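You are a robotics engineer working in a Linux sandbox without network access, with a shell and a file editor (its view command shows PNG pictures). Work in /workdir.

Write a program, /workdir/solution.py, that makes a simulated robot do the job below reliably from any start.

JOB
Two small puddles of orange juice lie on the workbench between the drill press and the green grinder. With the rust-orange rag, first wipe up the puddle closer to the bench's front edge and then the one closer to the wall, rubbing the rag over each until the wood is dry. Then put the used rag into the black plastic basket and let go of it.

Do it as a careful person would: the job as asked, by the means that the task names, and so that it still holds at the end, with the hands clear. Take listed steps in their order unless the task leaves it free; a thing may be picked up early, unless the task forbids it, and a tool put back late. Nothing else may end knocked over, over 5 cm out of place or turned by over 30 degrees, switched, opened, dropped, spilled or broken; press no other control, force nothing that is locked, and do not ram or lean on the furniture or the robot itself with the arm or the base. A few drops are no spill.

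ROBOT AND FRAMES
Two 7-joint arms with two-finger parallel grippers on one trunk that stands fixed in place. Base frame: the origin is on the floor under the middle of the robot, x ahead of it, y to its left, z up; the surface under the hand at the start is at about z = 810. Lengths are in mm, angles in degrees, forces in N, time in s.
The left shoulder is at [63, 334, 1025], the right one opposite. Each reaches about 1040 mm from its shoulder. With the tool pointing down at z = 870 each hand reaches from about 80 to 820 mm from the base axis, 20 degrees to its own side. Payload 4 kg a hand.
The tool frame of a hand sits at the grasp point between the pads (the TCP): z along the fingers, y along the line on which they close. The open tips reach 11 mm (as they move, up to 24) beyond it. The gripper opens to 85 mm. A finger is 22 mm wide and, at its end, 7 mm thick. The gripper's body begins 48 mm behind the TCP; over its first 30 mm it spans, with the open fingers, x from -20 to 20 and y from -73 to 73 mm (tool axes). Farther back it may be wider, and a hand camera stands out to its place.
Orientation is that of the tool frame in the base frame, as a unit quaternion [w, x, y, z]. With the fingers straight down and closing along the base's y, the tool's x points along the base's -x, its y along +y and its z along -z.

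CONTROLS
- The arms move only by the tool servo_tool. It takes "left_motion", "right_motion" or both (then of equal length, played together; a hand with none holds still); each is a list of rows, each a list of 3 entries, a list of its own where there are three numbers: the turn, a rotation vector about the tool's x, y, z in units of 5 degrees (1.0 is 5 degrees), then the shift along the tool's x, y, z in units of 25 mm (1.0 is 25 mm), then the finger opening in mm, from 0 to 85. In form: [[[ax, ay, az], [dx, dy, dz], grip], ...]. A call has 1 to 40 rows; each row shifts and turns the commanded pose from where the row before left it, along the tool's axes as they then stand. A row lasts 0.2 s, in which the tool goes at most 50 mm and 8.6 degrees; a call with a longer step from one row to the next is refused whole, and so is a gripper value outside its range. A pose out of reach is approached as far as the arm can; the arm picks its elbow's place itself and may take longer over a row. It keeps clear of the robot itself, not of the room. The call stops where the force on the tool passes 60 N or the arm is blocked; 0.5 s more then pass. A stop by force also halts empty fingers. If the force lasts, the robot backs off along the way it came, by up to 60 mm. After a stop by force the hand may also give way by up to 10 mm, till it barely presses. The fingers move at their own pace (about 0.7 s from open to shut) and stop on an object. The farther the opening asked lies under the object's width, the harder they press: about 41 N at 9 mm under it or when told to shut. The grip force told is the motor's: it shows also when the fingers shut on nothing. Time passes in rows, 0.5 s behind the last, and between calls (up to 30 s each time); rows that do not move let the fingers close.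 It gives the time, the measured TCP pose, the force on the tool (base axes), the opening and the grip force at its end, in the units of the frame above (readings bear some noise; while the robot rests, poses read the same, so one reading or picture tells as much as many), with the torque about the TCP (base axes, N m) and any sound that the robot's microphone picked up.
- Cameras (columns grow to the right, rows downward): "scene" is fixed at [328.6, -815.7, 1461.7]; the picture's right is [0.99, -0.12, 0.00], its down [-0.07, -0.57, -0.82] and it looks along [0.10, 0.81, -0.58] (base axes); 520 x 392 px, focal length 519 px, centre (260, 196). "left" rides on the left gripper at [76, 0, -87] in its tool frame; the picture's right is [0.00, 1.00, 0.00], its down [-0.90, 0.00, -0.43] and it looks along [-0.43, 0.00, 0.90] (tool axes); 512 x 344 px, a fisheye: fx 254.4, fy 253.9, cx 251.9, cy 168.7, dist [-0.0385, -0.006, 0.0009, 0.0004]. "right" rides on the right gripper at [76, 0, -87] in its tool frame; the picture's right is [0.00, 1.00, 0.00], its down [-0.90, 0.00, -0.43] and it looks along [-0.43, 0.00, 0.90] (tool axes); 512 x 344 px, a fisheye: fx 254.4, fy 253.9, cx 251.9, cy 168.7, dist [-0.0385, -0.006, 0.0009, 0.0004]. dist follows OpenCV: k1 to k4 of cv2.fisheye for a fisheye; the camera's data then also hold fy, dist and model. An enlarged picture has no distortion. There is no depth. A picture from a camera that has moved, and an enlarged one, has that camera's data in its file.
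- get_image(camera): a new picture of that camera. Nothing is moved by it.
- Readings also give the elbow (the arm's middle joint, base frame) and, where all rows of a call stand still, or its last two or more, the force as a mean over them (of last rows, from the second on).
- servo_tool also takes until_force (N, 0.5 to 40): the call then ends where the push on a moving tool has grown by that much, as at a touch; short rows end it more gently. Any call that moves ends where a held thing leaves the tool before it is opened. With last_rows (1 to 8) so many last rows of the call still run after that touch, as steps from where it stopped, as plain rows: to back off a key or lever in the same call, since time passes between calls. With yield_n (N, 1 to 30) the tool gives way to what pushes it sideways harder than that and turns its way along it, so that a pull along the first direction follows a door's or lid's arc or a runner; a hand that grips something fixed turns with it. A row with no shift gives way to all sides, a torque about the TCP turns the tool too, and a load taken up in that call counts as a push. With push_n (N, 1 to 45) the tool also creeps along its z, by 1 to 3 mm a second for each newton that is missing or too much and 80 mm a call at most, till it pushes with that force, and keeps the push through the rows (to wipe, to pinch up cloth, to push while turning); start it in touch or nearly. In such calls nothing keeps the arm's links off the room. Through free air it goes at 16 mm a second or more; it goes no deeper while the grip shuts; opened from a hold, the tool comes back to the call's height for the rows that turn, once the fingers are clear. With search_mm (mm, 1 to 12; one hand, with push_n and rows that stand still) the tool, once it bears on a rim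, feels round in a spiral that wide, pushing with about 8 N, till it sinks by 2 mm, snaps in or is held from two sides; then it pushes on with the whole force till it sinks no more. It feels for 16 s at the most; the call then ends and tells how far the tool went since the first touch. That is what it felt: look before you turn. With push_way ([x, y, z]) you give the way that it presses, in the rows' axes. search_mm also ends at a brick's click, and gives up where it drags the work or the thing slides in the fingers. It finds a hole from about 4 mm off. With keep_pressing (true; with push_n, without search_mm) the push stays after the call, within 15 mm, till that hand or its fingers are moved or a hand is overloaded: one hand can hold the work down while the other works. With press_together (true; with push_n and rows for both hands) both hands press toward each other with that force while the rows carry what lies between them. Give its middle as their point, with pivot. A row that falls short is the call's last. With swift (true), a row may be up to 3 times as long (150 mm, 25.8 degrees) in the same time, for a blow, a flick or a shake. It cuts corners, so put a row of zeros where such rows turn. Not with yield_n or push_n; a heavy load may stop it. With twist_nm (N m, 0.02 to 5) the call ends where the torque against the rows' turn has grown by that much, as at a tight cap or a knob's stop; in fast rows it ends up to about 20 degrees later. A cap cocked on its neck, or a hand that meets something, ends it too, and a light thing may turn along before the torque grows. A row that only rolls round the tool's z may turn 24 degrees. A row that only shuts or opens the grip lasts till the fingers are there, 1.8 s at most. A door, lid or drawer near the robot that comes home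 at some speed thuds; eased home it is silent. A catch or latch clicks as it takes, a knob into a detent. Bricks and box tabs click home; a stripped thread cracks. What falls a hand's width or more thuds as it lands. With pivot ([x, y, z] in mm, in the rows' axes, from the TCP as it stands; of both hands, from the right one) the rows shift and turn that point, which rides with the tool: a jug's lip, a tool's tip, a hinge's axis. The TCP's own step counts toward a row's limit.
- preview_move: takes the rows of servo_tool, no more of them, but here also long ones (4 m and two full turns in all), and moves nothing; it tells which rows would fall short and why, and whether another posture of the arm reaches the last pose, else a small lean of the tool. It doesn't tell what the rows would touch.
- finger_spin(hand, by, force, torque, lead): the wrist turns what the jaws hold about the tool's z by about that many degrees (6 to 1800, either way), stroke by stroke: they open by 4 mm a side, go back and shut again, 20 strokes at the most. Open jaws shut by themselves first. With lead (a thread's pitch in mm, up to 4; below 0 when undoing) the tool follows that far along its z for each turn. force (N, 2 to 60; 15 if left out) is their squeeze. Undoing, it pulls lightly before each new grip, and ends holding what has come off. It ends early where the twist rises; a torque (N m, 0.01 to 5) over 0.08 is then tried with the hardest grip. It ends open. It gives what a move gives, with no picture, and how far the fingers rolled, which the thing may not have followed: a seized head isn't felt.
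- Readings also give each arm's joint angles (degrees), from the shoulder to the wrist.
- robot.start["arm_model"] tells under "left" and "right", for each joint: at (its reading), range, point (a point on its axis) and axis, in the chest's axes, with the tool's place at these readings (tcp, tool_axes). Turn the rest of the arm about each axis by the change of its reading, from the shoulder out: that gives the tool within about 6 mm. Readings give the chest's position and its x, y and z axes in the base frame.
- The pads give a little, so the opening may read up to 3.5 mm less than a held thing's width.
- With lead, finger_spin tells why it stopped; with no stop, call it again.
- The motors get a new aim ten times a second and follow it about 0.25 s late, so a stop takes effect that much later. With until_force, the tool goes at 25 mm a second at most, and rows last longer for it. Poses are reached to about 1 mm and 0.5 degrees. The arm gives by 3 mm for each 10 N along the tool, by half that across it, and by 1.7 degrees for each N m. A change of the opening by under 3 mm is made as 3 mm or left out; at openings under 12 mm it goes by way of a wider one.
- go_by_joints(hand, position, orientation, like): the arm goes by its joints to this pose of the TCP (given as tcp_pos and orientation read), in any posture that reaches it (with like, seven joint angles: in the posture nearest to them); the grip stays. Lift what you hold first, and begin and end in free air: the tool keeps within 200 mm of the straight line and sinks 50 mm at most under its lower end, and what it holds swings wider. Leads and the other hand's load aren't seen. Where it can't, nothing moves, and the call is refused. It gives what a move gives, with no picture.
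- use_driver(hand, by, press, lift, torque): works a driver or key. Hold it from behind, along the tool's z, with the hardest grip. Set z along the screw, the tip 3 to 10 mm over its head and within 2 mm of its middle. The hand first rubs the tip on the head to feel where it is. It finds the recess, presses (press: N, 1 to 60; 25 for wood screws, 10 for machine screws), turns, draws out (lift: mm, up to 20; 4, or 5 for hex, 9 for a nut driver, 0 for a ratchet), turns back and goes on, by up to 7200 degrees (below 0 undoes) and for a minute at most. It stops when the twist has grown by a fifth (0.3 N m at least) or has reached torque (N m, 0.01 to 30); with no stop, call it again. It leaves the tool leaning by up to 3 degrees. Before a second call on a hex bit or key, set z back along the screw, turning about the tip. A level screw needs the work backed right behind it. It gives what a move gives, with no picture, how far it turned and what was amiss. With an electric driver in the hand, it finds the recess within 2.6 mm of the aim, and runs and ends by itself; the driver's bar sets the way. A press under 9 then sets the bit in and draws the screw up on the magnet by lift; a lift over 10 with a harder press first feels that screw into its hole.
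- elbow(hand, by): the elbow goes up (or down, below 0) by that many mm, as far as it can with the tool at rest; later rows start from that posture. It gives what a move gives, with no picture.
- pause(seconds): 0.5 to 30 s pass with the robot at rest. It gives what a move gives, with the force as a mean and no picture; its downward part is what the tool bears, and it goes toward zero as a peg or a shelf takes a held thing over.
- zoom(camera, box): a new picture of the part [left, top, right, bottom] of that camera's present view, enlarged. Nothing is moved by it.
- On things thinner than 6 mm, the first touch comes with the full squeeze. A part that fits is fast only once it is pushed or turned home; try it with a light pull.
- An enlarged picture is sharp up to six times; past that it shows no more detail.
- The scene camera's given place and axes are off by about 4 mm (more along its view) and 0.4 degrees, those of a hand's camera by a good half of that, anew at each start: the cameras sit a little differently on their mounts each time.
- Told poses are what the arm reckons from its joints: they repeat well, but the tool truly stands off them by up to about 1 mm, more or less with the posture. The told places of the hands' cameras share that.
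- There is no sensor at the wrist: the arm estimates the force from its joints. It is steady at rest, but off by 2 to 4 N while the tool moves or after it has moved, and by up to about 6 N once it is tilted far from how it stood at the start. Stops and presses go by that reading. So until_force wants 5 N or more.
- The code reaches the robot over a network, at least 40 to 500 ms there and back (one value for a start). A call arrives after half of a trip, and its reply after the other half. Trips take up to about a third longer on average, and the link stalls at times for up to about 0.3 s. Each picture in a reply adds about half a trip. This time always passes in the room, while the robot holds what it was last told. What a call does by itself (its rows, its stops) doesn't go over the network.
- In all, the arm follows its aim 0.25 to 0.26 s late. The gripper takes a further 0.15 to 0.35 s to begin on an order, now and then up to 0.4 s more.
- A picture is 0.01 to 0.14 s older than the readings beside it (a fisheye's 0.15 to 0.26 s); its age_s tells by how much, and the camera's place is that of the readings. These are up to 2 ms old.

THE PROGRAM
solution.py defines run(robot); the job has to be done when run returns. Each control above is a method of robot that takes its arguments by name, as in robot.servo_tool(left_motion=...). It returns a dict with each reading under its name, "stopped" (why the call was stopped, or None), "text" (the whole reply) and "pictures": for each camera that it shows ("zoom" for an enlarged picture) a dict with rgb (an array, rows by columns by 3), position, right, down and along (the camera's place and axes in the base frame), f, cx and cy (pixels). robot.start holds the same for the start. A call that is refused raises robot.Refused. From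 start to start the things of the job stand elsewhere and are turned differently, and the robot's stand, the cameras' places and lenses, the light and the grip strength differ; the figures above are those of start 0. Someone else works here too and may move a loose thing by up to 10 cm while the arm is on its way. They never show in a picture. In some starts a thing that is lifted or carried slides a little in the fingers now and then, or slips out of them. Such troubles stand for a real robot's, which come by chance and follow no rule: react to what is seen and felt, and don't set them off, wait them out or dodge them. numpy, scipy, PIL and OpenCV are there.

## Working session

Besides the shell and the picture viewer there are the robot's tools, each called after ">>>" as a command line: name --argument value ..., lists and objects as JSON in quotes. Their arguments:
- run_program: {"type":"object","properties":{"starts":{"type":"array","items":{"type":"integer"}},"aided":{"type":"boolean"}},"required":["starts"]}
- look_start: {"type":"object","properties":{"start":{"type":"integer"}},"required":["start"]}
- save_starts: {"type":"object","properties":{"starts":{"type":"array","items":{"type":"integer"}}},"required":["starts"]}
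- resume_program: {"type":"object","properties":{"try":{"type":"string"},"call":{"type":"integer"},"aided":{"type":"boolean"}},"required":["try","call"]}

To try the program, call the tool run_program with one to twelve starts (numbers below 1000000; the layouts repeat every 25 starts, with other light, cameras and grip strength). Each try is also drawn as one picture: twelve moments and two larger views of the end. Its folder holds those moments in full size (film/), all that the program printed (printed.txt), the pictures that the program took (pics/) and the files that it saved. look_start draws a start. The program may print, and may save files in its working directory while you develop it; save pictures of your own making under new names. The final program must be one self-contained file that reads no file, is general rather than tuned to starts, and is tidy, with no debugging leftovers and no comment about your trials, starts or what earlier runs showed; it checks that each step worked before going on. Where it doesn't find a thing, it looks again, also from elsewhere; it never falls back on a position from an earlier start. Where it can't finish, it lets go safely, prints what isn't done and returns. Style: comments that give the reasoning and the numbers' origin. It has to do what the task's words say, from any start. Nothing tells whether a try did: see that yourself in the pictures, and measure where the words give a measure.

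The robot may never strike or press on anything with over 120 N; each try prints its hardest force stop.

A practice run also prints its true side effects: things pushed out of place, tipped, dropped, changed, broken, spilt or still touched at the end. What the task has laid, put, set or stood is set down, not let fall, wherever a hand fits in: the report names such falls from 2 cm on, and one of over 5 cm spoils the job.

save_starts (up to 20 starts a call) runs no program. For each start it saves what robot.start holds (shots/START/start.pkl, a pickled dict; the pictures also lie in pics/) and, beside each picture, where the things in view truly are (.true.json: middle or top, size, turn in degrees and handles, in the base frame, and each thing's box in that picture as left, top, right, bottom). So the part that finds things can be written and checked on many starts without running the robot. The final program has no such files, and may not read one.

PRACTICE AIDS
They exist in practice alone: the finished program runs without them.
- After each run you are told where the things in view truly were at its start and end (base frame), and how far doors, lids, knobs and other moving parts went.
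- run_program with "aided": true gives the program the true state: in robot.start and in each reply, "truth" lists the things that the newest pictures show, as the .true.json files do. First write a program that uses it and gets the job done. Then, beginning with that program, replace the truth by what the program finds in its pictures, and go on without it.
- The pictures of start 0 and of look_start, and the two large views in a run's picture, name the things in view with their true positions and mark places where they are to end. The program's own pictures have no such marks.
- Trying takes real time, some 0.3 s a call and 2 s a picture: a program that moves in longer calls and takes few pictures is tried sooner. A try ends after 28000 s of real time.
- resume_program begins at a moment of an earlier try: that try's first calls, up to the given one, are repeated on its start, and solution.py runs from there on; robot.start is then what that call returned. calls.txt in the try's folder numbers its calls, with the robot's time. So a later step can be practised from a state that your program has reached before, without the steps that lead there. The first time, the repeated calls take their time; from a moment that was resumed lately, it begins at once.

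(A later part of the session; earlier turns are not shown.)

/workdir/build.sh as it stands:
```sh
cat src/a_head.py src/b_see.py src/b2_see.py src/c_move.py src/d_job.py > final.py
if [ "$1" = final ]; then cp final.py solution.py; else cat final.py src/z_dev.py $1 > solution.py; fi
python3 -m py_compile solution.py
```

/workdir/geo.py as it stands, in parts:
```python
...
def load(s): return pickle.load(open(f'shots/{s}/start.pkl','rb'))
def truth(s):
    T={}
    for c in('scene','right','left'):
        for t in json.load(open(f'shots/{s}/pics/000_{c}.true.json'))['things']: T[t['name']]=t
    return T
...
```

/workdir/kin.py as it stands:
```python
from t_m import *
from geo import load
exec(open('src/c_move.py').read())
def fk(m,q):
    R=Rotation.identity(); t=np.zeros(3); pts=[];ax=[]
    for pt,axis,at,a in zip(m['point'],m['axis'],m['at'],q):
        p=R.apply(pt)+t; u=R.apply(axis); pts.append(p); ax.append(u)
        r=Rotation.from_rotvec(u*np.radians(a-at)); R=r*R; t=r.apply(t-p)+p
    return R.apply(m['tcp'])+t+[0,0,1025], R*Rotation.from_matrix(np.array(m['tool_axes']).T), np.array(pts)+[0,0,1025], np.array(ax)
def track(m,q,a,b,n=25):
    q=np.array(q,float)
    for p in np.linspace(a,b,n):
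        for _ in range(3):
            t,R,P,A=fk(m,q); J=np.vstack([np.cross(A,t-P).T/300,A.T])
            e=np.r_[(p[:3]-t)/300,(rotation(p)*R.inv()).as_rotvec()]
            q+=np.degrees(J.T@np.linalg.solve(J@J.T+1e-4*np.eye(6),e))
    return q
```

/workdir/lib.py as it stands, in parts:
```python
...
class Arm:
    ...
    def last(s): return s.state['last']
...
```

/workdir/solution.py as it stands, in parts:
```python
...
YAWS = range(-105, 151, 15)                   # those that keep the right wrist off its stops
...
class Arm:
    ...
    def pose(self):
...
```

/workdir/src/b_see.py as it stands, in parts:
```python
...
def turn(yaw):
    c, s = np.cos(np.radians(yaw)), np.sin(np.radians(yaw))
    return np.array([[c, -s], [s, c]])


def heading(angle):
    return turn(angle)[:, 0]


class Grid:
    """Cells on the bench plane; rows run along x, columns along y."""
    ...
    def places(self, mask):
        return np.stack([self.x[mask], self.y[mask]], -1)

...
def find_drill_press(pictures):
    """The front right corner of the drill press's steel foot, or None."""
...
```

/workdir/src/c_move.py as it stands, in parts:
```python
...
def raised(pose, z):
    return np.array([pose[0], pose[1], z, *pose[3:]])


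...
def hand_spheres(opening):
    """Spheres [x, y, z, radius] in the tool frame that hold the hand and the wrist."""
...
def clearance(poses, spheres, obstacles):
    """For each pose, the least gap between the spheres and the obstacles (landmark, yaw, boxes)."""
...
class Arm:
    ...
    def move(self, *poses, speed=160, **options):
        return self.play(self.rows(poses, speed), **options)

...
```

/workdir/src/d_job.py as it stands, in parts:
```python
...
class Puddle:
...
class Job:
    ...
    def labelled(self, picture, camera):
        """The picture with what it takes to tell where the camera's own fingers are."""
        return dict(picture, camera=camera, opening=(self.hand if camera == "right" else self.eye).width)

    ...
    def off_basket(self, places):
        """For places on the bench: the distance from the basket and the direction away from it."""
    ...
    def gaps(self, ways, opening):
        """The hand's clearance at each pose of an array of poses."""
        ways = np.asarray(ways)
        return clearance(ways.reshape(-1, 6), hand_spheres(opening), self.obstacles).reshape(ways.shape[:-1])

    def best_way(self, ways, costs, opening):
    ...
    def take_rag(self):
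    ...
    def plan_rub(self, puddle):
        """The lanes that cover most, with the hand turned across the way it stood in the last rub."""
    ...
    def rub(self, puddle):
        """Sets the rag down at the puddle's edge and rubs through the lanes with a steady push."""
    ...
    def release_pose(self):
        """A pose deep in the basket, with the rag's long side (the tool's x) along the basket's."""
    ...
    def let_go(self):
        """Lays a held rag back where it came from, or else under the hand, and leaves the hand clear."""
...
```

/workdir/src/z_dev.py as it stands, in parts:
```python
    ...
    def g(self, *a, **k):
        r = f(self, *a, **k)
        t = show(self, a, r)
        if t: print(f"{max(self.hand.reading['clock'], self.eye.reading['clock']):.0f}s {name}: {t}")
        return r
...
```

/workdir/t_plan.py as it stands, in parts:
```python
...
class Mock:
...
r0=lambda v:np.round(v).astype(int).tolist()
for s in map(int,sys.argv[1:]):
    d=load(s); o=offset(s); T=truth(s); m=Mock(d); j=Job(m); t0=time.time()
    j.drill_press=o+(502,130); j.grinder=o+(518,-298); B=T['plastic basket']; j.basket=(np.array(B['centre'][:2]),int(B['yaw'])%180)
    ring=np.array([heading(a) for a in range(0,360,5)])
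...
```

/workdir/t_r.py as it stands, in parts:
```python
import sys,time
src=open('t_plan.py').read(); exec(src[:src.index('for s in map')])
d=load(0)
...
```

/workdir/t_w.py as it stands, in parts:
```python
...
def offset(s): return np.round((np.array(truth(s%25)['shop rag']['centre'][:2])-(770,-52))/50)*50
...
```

```bash
cd /workdir && sh build.sh final && sed -n 611p solution.py && sed -n '/def search_rag/,$p' solution.py
```

```text
        return clearance(ways.reshape(-1, 6), hand_spheres(opening), self.obstacles).reshape(ways.shape[:-1])
    def search_rag(self):
        """Looks for the rag from where the hand is, then from the lookouts."""
        for lookout in [None, *self.lookouts()]:
            if lookout is not None:
                self.travel(lookout)
            rag = self.rag_places(self.look())
            if rag is not None:
                return rag
        raise Unfinished("I can't find the rag")

    def plan_pinch(self, rag):
        """A pose before the rag, and one with the fingertips on it, as near its middle as can be.

        Taken by the middle, it hangs shortest. The hand leans only about the line on which the
        fingers close, so that both reach the bench. It comes in along its fingers, which shortens
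        the reach and keeps the rag in view.
        """
        middle = rag.mean(0)
        outward = np.degrees(np.arctan2(*(middle - SHOULDER[:2])[::-1]))
        spots = middle + np.array(list(itertools.product(range(-60, 61, 20), repeat=2)))
        # Both fingers need cloth under them, so only spots with rag for 40 mm around will do.
        cloth = np.array([(np.linalg.norm(rag - spot, axis=1) < 40).sum() for spot in spots])
        spots = spots[cloth > 0.85 * cloth.max()]
        tips = np.array([[*spot, BENCH + 5, yaw, *(lean * heading(yaw))]
                         for spot in spots for yaw in YAWS for lean in range(-20, 46, 5)])
        ways = np.stack([backed(tips, 180), backed(tips, 20)], 1)
        costs = (np.linalg.norm(tips[:, :2] - middle, axis=1) + np.linalg.norm(tips[:, 4:], axis=1)
                 + 0.1 * np.abs(tips[:, 3] - outward))
        reached = stretch(ways).max(1) < REACH + 10
        if not reached.any():
            raise Unfinished("the rag is out of reach")
        return self.best_way(ways[reached], costs[reached], PINCH_OPENING)

    def check_rag_stayed(self, rag, slack):
        now = self.rag_places(self.look())
        if now is None or np.linalg.norm(now.mean(0) - rag.mean(0)) > slack:
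            raise Setback("the rag is no longer where I aimed")

    def take_rag(self):
        self.hand.grip(PINCH_OPENING)
        rag = self.search_rag()
        hover, pinch = self.plan_pinch(rag)
        self.travel(hover)
        self.check_basket()
        self.check_rag_stayed(rag, 15)
        self.steer(self.hand, raised(pinch, pinch[2] + 25), speed=100)
        # The hand now hides a part of the rag, which shifts its seen middle a little.
        self.check_rag_stayed(rag, 25)
        if not self.feel_down(pinch[2] - 15):
            raise Setback("the fingers didn't meet the bench")
        self.hand.grip(0, push_n=PRESS, push_way=self.hand.down)
        self.holding, self.taken_from = True, raised(hover, pinch[2] + 150)
        self.steer(self.hand, self.taken_from, speed=100)

    # -------------------------------------------------------------- wiping

    def lanes(self, puddle, yaw, lean):
        """Poses that take the fingertips to and fro over the wet place, and how far they fall short.

        The lanes lie a finger's width apart. Near the basket they bend away from it, till the
        hand is clear and the cloth has 45 mm of room; the rag's free ends wipe the rest.
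        """
        local = puddle.wet @ turn(yaw)
        middle = (local.min(0) + local.max(0)) / 2
        half = np.maximum(np.ptp(local, axis=0) / 2 + (2, -10), (30, 12))
        along = np.linspace(-half[0], half[0], 6)
        across = np.linspace(-half[1], half[1], int(np.ceil(2 * half[1] / 22)) + 1)
        zigzag = [(a * (-1) ** lane, b) for lane, b in enumerate(across) for a in along]
        places = (middle + zigzag) @ turn(-yaw)
        farthest = places[np.linalg.norm(places - SHOULDER[:2], axis=1).argmax()]
        lean = within_reach([*farthest, RUB + 30, yaw, *lean])[4:]
        under_tips = backed([0, 0, BENCH, yaw, *lean], RUB - BENCH)

        shifts = np.arange(0, 121, 5)
        tried = places[:, None] + shifts[:, None] * self.off_basket(places)[1][:, None]
        poses = under_tips + np.pad(tried, ((0, 0), (0, 0), (0, 4)))
        free = (self.gaps(poses, 0) > 10) & (self.off_basket(tried)[0] > 45)
        chosen = free.argmax(1)
        short = shifts[chosen].mean() if free.any(1).all() else np.inf
        return poses[np.arange(len(places)), chosen], short

    def plan_rub(self, puddle):
        """The lanes that cover most, with the hand turned across the way it stood in the last rub."""
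        toward_basket = -self.off_basket(puddle.middle)[1]
        plans = []
        for yaw, lean in itertools.product(YAWS, (0, 15)):
            if puddle.yaws and abs((yaw - puddle.yaws[-1] + 90) % 180 - 90) < 70:
                continue
            lanes, short = self.lanes(puddle, yaw, lean * toward_basket)
            plans.append((short + 0.1 * lean + 0.01 * abs(yaw - self.hand.pose[3]), lanes))
        cost, lanes = min(plans, key=lambda plan: plan[0])
        if not np.isfinite(cost):
            raise Unfinished("the hand has no room at the puddle")
        return lanes

    def plan_landing(self, puddle, start):
        """A pose at the puddle's edge where the rag can come down and go up clear of the basket's rim."""
        poses = np.array([within_reach([*(puddle.middle + 45 * heading(angle)), RUB, start[3], 0, 0])
                          for angle in range(0, 360, 20)])
        gaps = self.gaps([np.linspace(pose, raised(pose, CARRY), 5) for pose in poses], 0).min(1)
        room = np.minimum(self.off_basket(poses[:, :2])[0], 110) + 2 * np.minimum(gaps, 20)
        return poses[(room - 0.05 * np.linalg.norm(poses[:, :2] - start[:2], axis=1)).argmax()]

    def rub(self, puddle):
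        """Sets the rag down at the puddle's edge and rubs through the lanes with a steady push."""
        lanes = self.plan_rub(puddle)
        landing = self.plan_landing(puddle, lanes[0])
        self.travel(self.above(landing))
        self.check_basket()
        self.steer(self.hand, raised(landing, landing[2] + 30), speed=120)
        self.check_basket()
        if not self.feel_down(landing[2] - 15):
            raise Setback("the rag didn't meet the bench")
        path = [raised(pose, self.hand.pose[2]) for pose in (*lanes, landing)]
        self.steer(self.hand, *path, speed=90, push_n=PRESS, push_way=self.hand.down)
        puddle.yaws.append(lanes[0, 3])

    def wet_places(self, puddle):
        """Where the wood is still wet, or None if no camera can tell."""
        # The rag waits behind the puddle, as the left camera sees it, and best over bare wood:
        # should it slip, it is easily taken from there.
        sight = puddle.middle - self.eye.pose[:2]
        behind = np.degrees(np.arctan2(sight[1], sight[0]))
        places = [puddle.middle + 110 * heading(behind + angle) for angle in range(-60, 61, 15)]
        poses = np.array([within_reach([*place, CARRY, puddle.yaws[-1], 0, 0]) for place in places])
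        room = np.minimum(self.off_basket(poses[:, :2])[0], 80)
        self.travel(poses[(0.2 * room + np.minimum(self.gaps(poses, 0), 40)).argmax()])
        for camera in ("left", "scene"):
            picture = self.close_up(self.snap(camera), puddle.middle)
            wet = picture and find_juice(picture, puddle.outline)
            if wet is not None:
                return wet
        return None

    def wipe(self, puddle):
        """Rubs lengthwise and crosswise, then again wherever juice still shows, six times at most."""
        while len(puddle.yaws) < 6:
            self.rub(puddle)
            if len(puddle.yaws) < 2:
                continue
            wet = self.wet_places(puddle)
            if wet is None and len(puddle.yaws) > 2:
                # With no view after a further rub and look either, more rubbing would be blind.
                self.undone.append(f"see that the wood at {puddle.middle.round()} is dry")
                return
            if wet is not None and not len(wet):
                return
            puddle.wet = puddle.outline if wet is None else wet
        self.undone.append(f"get the wood at {puddle.middle.round()} quite dry")

    # -------------------------------------------------------------- putting the rag away

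    def release_pose(self):
        """A pose deep in the basket, with the rag's long side (the tool's x) along the basket's."""
        middle, yaw = self.basket
        yaws = [way for way in range(yaw - 360, yaw + 361, 180) if YAWS[0] - 10 <= way <= YAWS[-1] + 10]
        ways, costs = [], []
        for way, shift, lean_x, lean_y, lift in itertools.product(
                yaws, (-15, 0, 15), (0, 8, 16), (-16, -8, 0), range(0, 31, 5)):
            # At the lowest, the fingertips leave 20 mm for the cloth under them.
            pose = backed([*(middle + shift * heading(yaw)), BENCH + 20 + lift, way, lean_x, lean_y], 24)
            ways.append(np.linspace(pose, raised(pose, CARRY), 5))
            roll = abs(way - self.hand.pose[3])
            costs.append(abs(shift) + np.hypot(lean_x, lean_y) + 2 * lift + 0.02 * roll)
        return self.best_way(ways, np.array(costs), RELEASE_OPENING)[0]

    def put_away(self):
        """Lowers the rag onto the basket's floor, lets go of it there and draws the hand out."""
        self.check_basket()
        release = self.release_pose()
        # From 70 mm higher, even a rag held by one end hangs clear of the rim.
        self.travel(self.above(raised(release, CARRY + 70)))
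        self.check_basket()
        self.steer(self.hand, raised(release, CARRY), raised(release, RIM + 35), speed=80)
        self.check_basket()
        self.steer(self.hand, raised(release, release[2] + 20), speed=50)
        self.feel_down(release[2])
        self.holding = False
        self.hand.grip(RELEASE_OPENING)
        self.steer(self.hand, raised(release, RIM + 35), speed=60)
        self.hand.opening = 85
        self.steer(self.hand, within_reach(raised(release, CARRY + 40)))
        self.check_rag_inside()

    def check_rag_inside(self):
        """Seen from above, the rag has to show inside the rim, whose place is known to 10 mm."""
        pictures = self.look()
        middle, yaw = self.basket = find_basket(pictures) or self.basket
        grid = Grid.around(middle, 160, 2)
        rag = grid.places(grid.morph(classify(pictures[0], grid, RIM)["rag"], cv2.MORPH_OPEN, 6))
        inside = (np.abs((rag - middle) @ turn(yaw)) < BASKET / 2 + 10).all(1)
        # Even a tight heap shows 1500 mm^2; outside, no more than the tip of a corner may.
        if inside.sum() * grid.cell ** 2 < 1500 or (~inside).sum() * grid.cell ** 2 > 150:
            raise Setback("the rag isn't wholly in the basket")

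    # -------------------------------------------------------------- steps and setbacks

    def rise(self):
        """Lifts the right hand off whatever it was at."""
        if self.hand.pose[2] < CARRY - 60:
            self.hand.move(self.above(self.hand.pose), speed=100)

    def attempt(self, step, needs_rag):
        """Does a step, beginning it again after each setback, eight times at the most."""
        self.doubt_allowed = DOUBT
        for _ in range(8):
            try:
                self.check_hold()
                if needs_rag and not self.holding:
                    self.take_rag()
                return step()
            except Setback as setback:
                last = setback
                print("Again:", setback)
                self.rise()
        raise Unfinished(last)

    def let_go(self):
        """Lays a held rag back where it came from, or else under the hand, and leaves the hand clear."""
        with contextlib.suppress(Setback, self.robot.Refused):
            if self.holding:
                self.travel(self.taken_from)
        if self.holding:
            self.holding = False
            self.feel_down(RUB)
            self.hand.grip(RELEASE_OPENING)
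        self.rise()


def run(robot):
    job = Job(robot)
    steps = [("find the things", job.survey, False),
             ("wipe up the front puddle", lambda: job.wipe(job.puddles[0]), True),
             ("wipe up the puddle near the wall", lambda: job.wipe(job.puddles[1]), True),
             ("put the rag into the basket", job.put_away, True)]
    for number, (_, step, needs_rag) in enumerate(steps):
        try:
            job.attempt(step, needs_rag)
        except (Unfinished, robot.Refused) as reason:
            print("Stopped:", reason)
            job.undone += [name for name, _, _ in steps[number:]]
            job.let_go()
            break
    if job.undone:
        print("Not done:", "; ".join(job.undone))
    else:
        print("The wood is dry and the rag is in the basket.")
```

```bash
cd /workdir && python3 - <<'E'
s=open('src/d_job.py').read()
a='''        ways = np.asarray(ways)
        return clearance(ways.reshape(-1, 6), hand_spheres(opening), self.obstacles).reshape(ways.shape[:-1])
'''
b='''        gaps = clearance(np.reshape(ways, (-1, 6)), hand_spheres(opening), self.obstacles)
        return gaps.reshape(np.shape(ways)[:-1])
'''
assert a in s; open('src/d_job.py','w').write(s.replace(a,b))
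E
sh build.sh final; cat > t_s.py <<'E'
import sys,time
src=open('t_plan.py').read(); exec(src[:src.index('for s in map')])
_fit=fit; last=[0]
def fit(v,t):
    r=_fit(v,t); last[0]=r.max(); return r
out=[]
for s in range(500,520):
    d=load(s); j=Job(Mock(d)); P=[j.labelled(p,c) for c,p in d['pictures'].items()]
    c=find_drill_press(P); out.append(f"{last[0]:.2f}:{None if c is None else r0(c-offset(s%25)-(502,130))}")
print(' '.join(out))
# baskets moved by up to 100 mm
rng=np.random.default_rng(0); n=0; bad=[]; ring=np.array([heading(a) for a in range(0,360,5)]); t0=time.time()
while n<120:
    s=rng.integers(25); o=offset(s); B=truth(s)['plastic basket']; j=Job(Mock(load(s))); j.drill_press=o+(502,130); j.grinder=o+(518,-298)
    j.basket=(np.array(B['centre'][:2])+rng.uniform(30,100)*heading(rng.uniform(0,360)),int(B['yaw'])%180)
    j.puddles=[Puddle(o+(368,70)+ring*(41,36)),Puddle(o+(548,-47)+ring*(40,37))]
    cor=j.basket[0]+np.array([[a,b] for a in np.linspace(-100,100,9) for b in np.linspace(-70,70,7)])@turn(-j.basket[1])-o
    if min(j.off_basket(p.outline)[0].min() for p in j.puddles)<2 or ((cor[:,0]>405)&(cor[:,1]<-298)).any() or ((cor[:,0]>375)&(cor[:,1]<-425)).any() or ((cor[:,0]>500)&(cor[:,1]>128)).any() or (j.basket[0]-o)[0]<300: continue
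    n+=1
    try:
        rel=j.release_pose()
        if rel[2]>866: bad.append(('high',r0(j.basket[0]-o),j.basket[1],r0(rel[2])))
        for p in j.puddles:
            for k in range(2): L=j.plan_rub(p); p.yaws.append(L[0,3])
    except Unfinished as e: bad.append((str(e),r0(j.basket[0]-o),j.basket[1]))
print(n,bad,time.time()-t0)
# giving up, and a rub over a few wet places
m=Mock(load(0)); m.Refused=KeyError; j=Job(m); j.drill_press=np.array([502,130.]); j.grinder=np.array([518,-298.]); j.basket=(np.array([388,-218.]),77)
j.check_basket=j.check_rag_stayed=lambda *a:None; g=Grid((670,-102),(870,-2),4); j.search_rag=lambda:g.places(g.x>0)
j.feel_down=lambda z:(j.hand.move(raised(j.hand.pose,z+10)),True)[1]
j.take_rag(); p=Puddle(np.array((368,70))+ring*40); p.yaws=[0,90]; p.wet=np.array([[400,100.],[402,104]]); j.rub(p); print(r0(j.hand.pose)); j.let_go(); print(r0(j.hand.pose),j.holding)
E
python3 t_s.py
```

```text
1.92:[-2, 2] 1.85:[-4, 2] 1.53:[2, 0] 1.43:[-2, 2] 1.63:[-6, -6] 1.97:[-16, 6] 1.61:[-6, 0] 2.04:[-6, -2] 1.84:[-4, 4] 1.75:[0, 4] 2.05:[-4, -2] 1.66:[0, 0] 2.05:[-4, 2] 1.57:[0, 0] 1.95:[-2, -2] 1.67:[0, 0] 2.04:[-8, -2] 1.79:[0, 4] 1.73:[-6, -18] 1.70:[-4, 2]
120 [] 85.87282800674438Traceback (most recent call last):
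  File "/workdir/t_s.py", line 31, in <module>
    j.take_rag(); p=Puddle(np.array((368,70))+ring*40); p.yaws=[0,90]; p.wet=np.array([[400,100.],[402,104]]); j.rub(p); print(r0(j.hand.pose)); j.let_go(); print(r0(j.hand.pose),j.holding)
                                                                                                               ~~~~~^^^
  File "<string>", line 751, in rub
  File "<string>", line 738, in plan_rub
Unfinished: the hand has no room at the puddle
```

```bash
cd /workdir && python3 - <<'E'
s=open('src/d_job.py').read()
a=s[s.index('    def plan_rub'):s.index('        cost, lanes = min(plans')]
b='''    def plan_rub(self, puddle):
        """The lanes that cover most; where there is room, across the way they ran in the last rub."""
        toward_basket = -self.off_basket(puddle.middle)[1]
        plans = []
        for yaw, lean in itertools.product(YAWS, (0, 15)):
            lanes, short = self.lanes(puddle, yaw, lean * toward_basket)
            same_way = any(abs((yaw - last + 90) % 180 - 90) < 70 for last in puddle.yaws[-1:])
            plans.append((200 * same_way + short + 0.1 * lean + 0.01 * abs(yaw - self.hand.pose[3]), lanes))
'''
open('src/d_job.py','w').write(s.replace(a,b))
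s=open('t_s.py').read()
s=s[:s.index('_fit=fit')]+'ring=np.array([heading(a) for a in range(0,360,5)])\n'+s[s.index('# giving up'):]+'''
bad=[];n=0
for s in (0,6,12,14,22,24):
    o=offset(s); B=truth(s)['plastic basket']; j=Job(Mock(load(s))); j.drill_press=o+(502,130); j.grinder=o+(518,-298); j.basket=(np.array(B['centre'][:2]),int(B['yaw'])%180)
    for c in (o+(368,70),o+(548,-47)):
        for a in range(0,360,60):
            p=Puddle(c+ring*40); p.yaws=[0,90]; p.wet=c+70*heading(a)+ring*5; n+=1
            try: j.plan_rub(p)
            except Unfinished: bad.append((s,r0(p.wet.mean(0)-o)))
print(n,bad)
'''
open('t_s2.py','w').write(s)
E
sh build.sh final; awk 'length>108{print FNR": "length}' solution.py; python3 t_s2.py; python3 t_plan.py 14 24 15 6 | cut -c1-170
```

```text
[334, 99, 832, -30, 0, 0]
[723, -66, 1040, 15, 18, 5] False
72 []
14 [100, 100] pinch [758, -60, 831, 30, 30, 17] rubs [[45, 0, 0], [120, 1, 2], [120, 9, 5], [45, 0, 0]] [7, 6, -11, -11] rel [0, 0, 854, 78, 0, 0] gap [29, 91] j7 [-14, 1
24 [0, 0] pinch [763, -55, 834, 15, 14, 4] rubs [[15, 0, 0], [-60, 0, 0], [-75, 0, 0], [0, 0, 0]] [7, -11, 7, -6] rel [0, 0, 854, -79, 0, 0] gap [28, 63] j7 [-128, 144] j
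15 [50, 50] pinch [761, -58, 833, 30, 22, 13] rubs [[30, 0, 0], [-45, 0, 0], [-45, 0, 0], [30, 0, 0]] [-6, -13, 7, -11] rel [-7, 0, 853, 6, 16, 0] gap [31, 9] j7 [-103, 1
6 [0, 50] pinch [764, -57, 834, 30, 13, 8] rubs [[30, 0, 0], [-45, 0, 0], [-15, 0, 0], [-105, 0, 0]] [-8, -13, 24, 17] rel [0, 0, 854, 1, 0, 0] gap [26, 42] j7 [-130, 139
```

```bash
cd /workdir && cmp final.py solution.py && md5sum solution.py && grep -nE "open\(|pickle|truth|_wrap" solution.py
```

```text
1c0116497775f40f29d0630b3b4d5d64  solution.py
```

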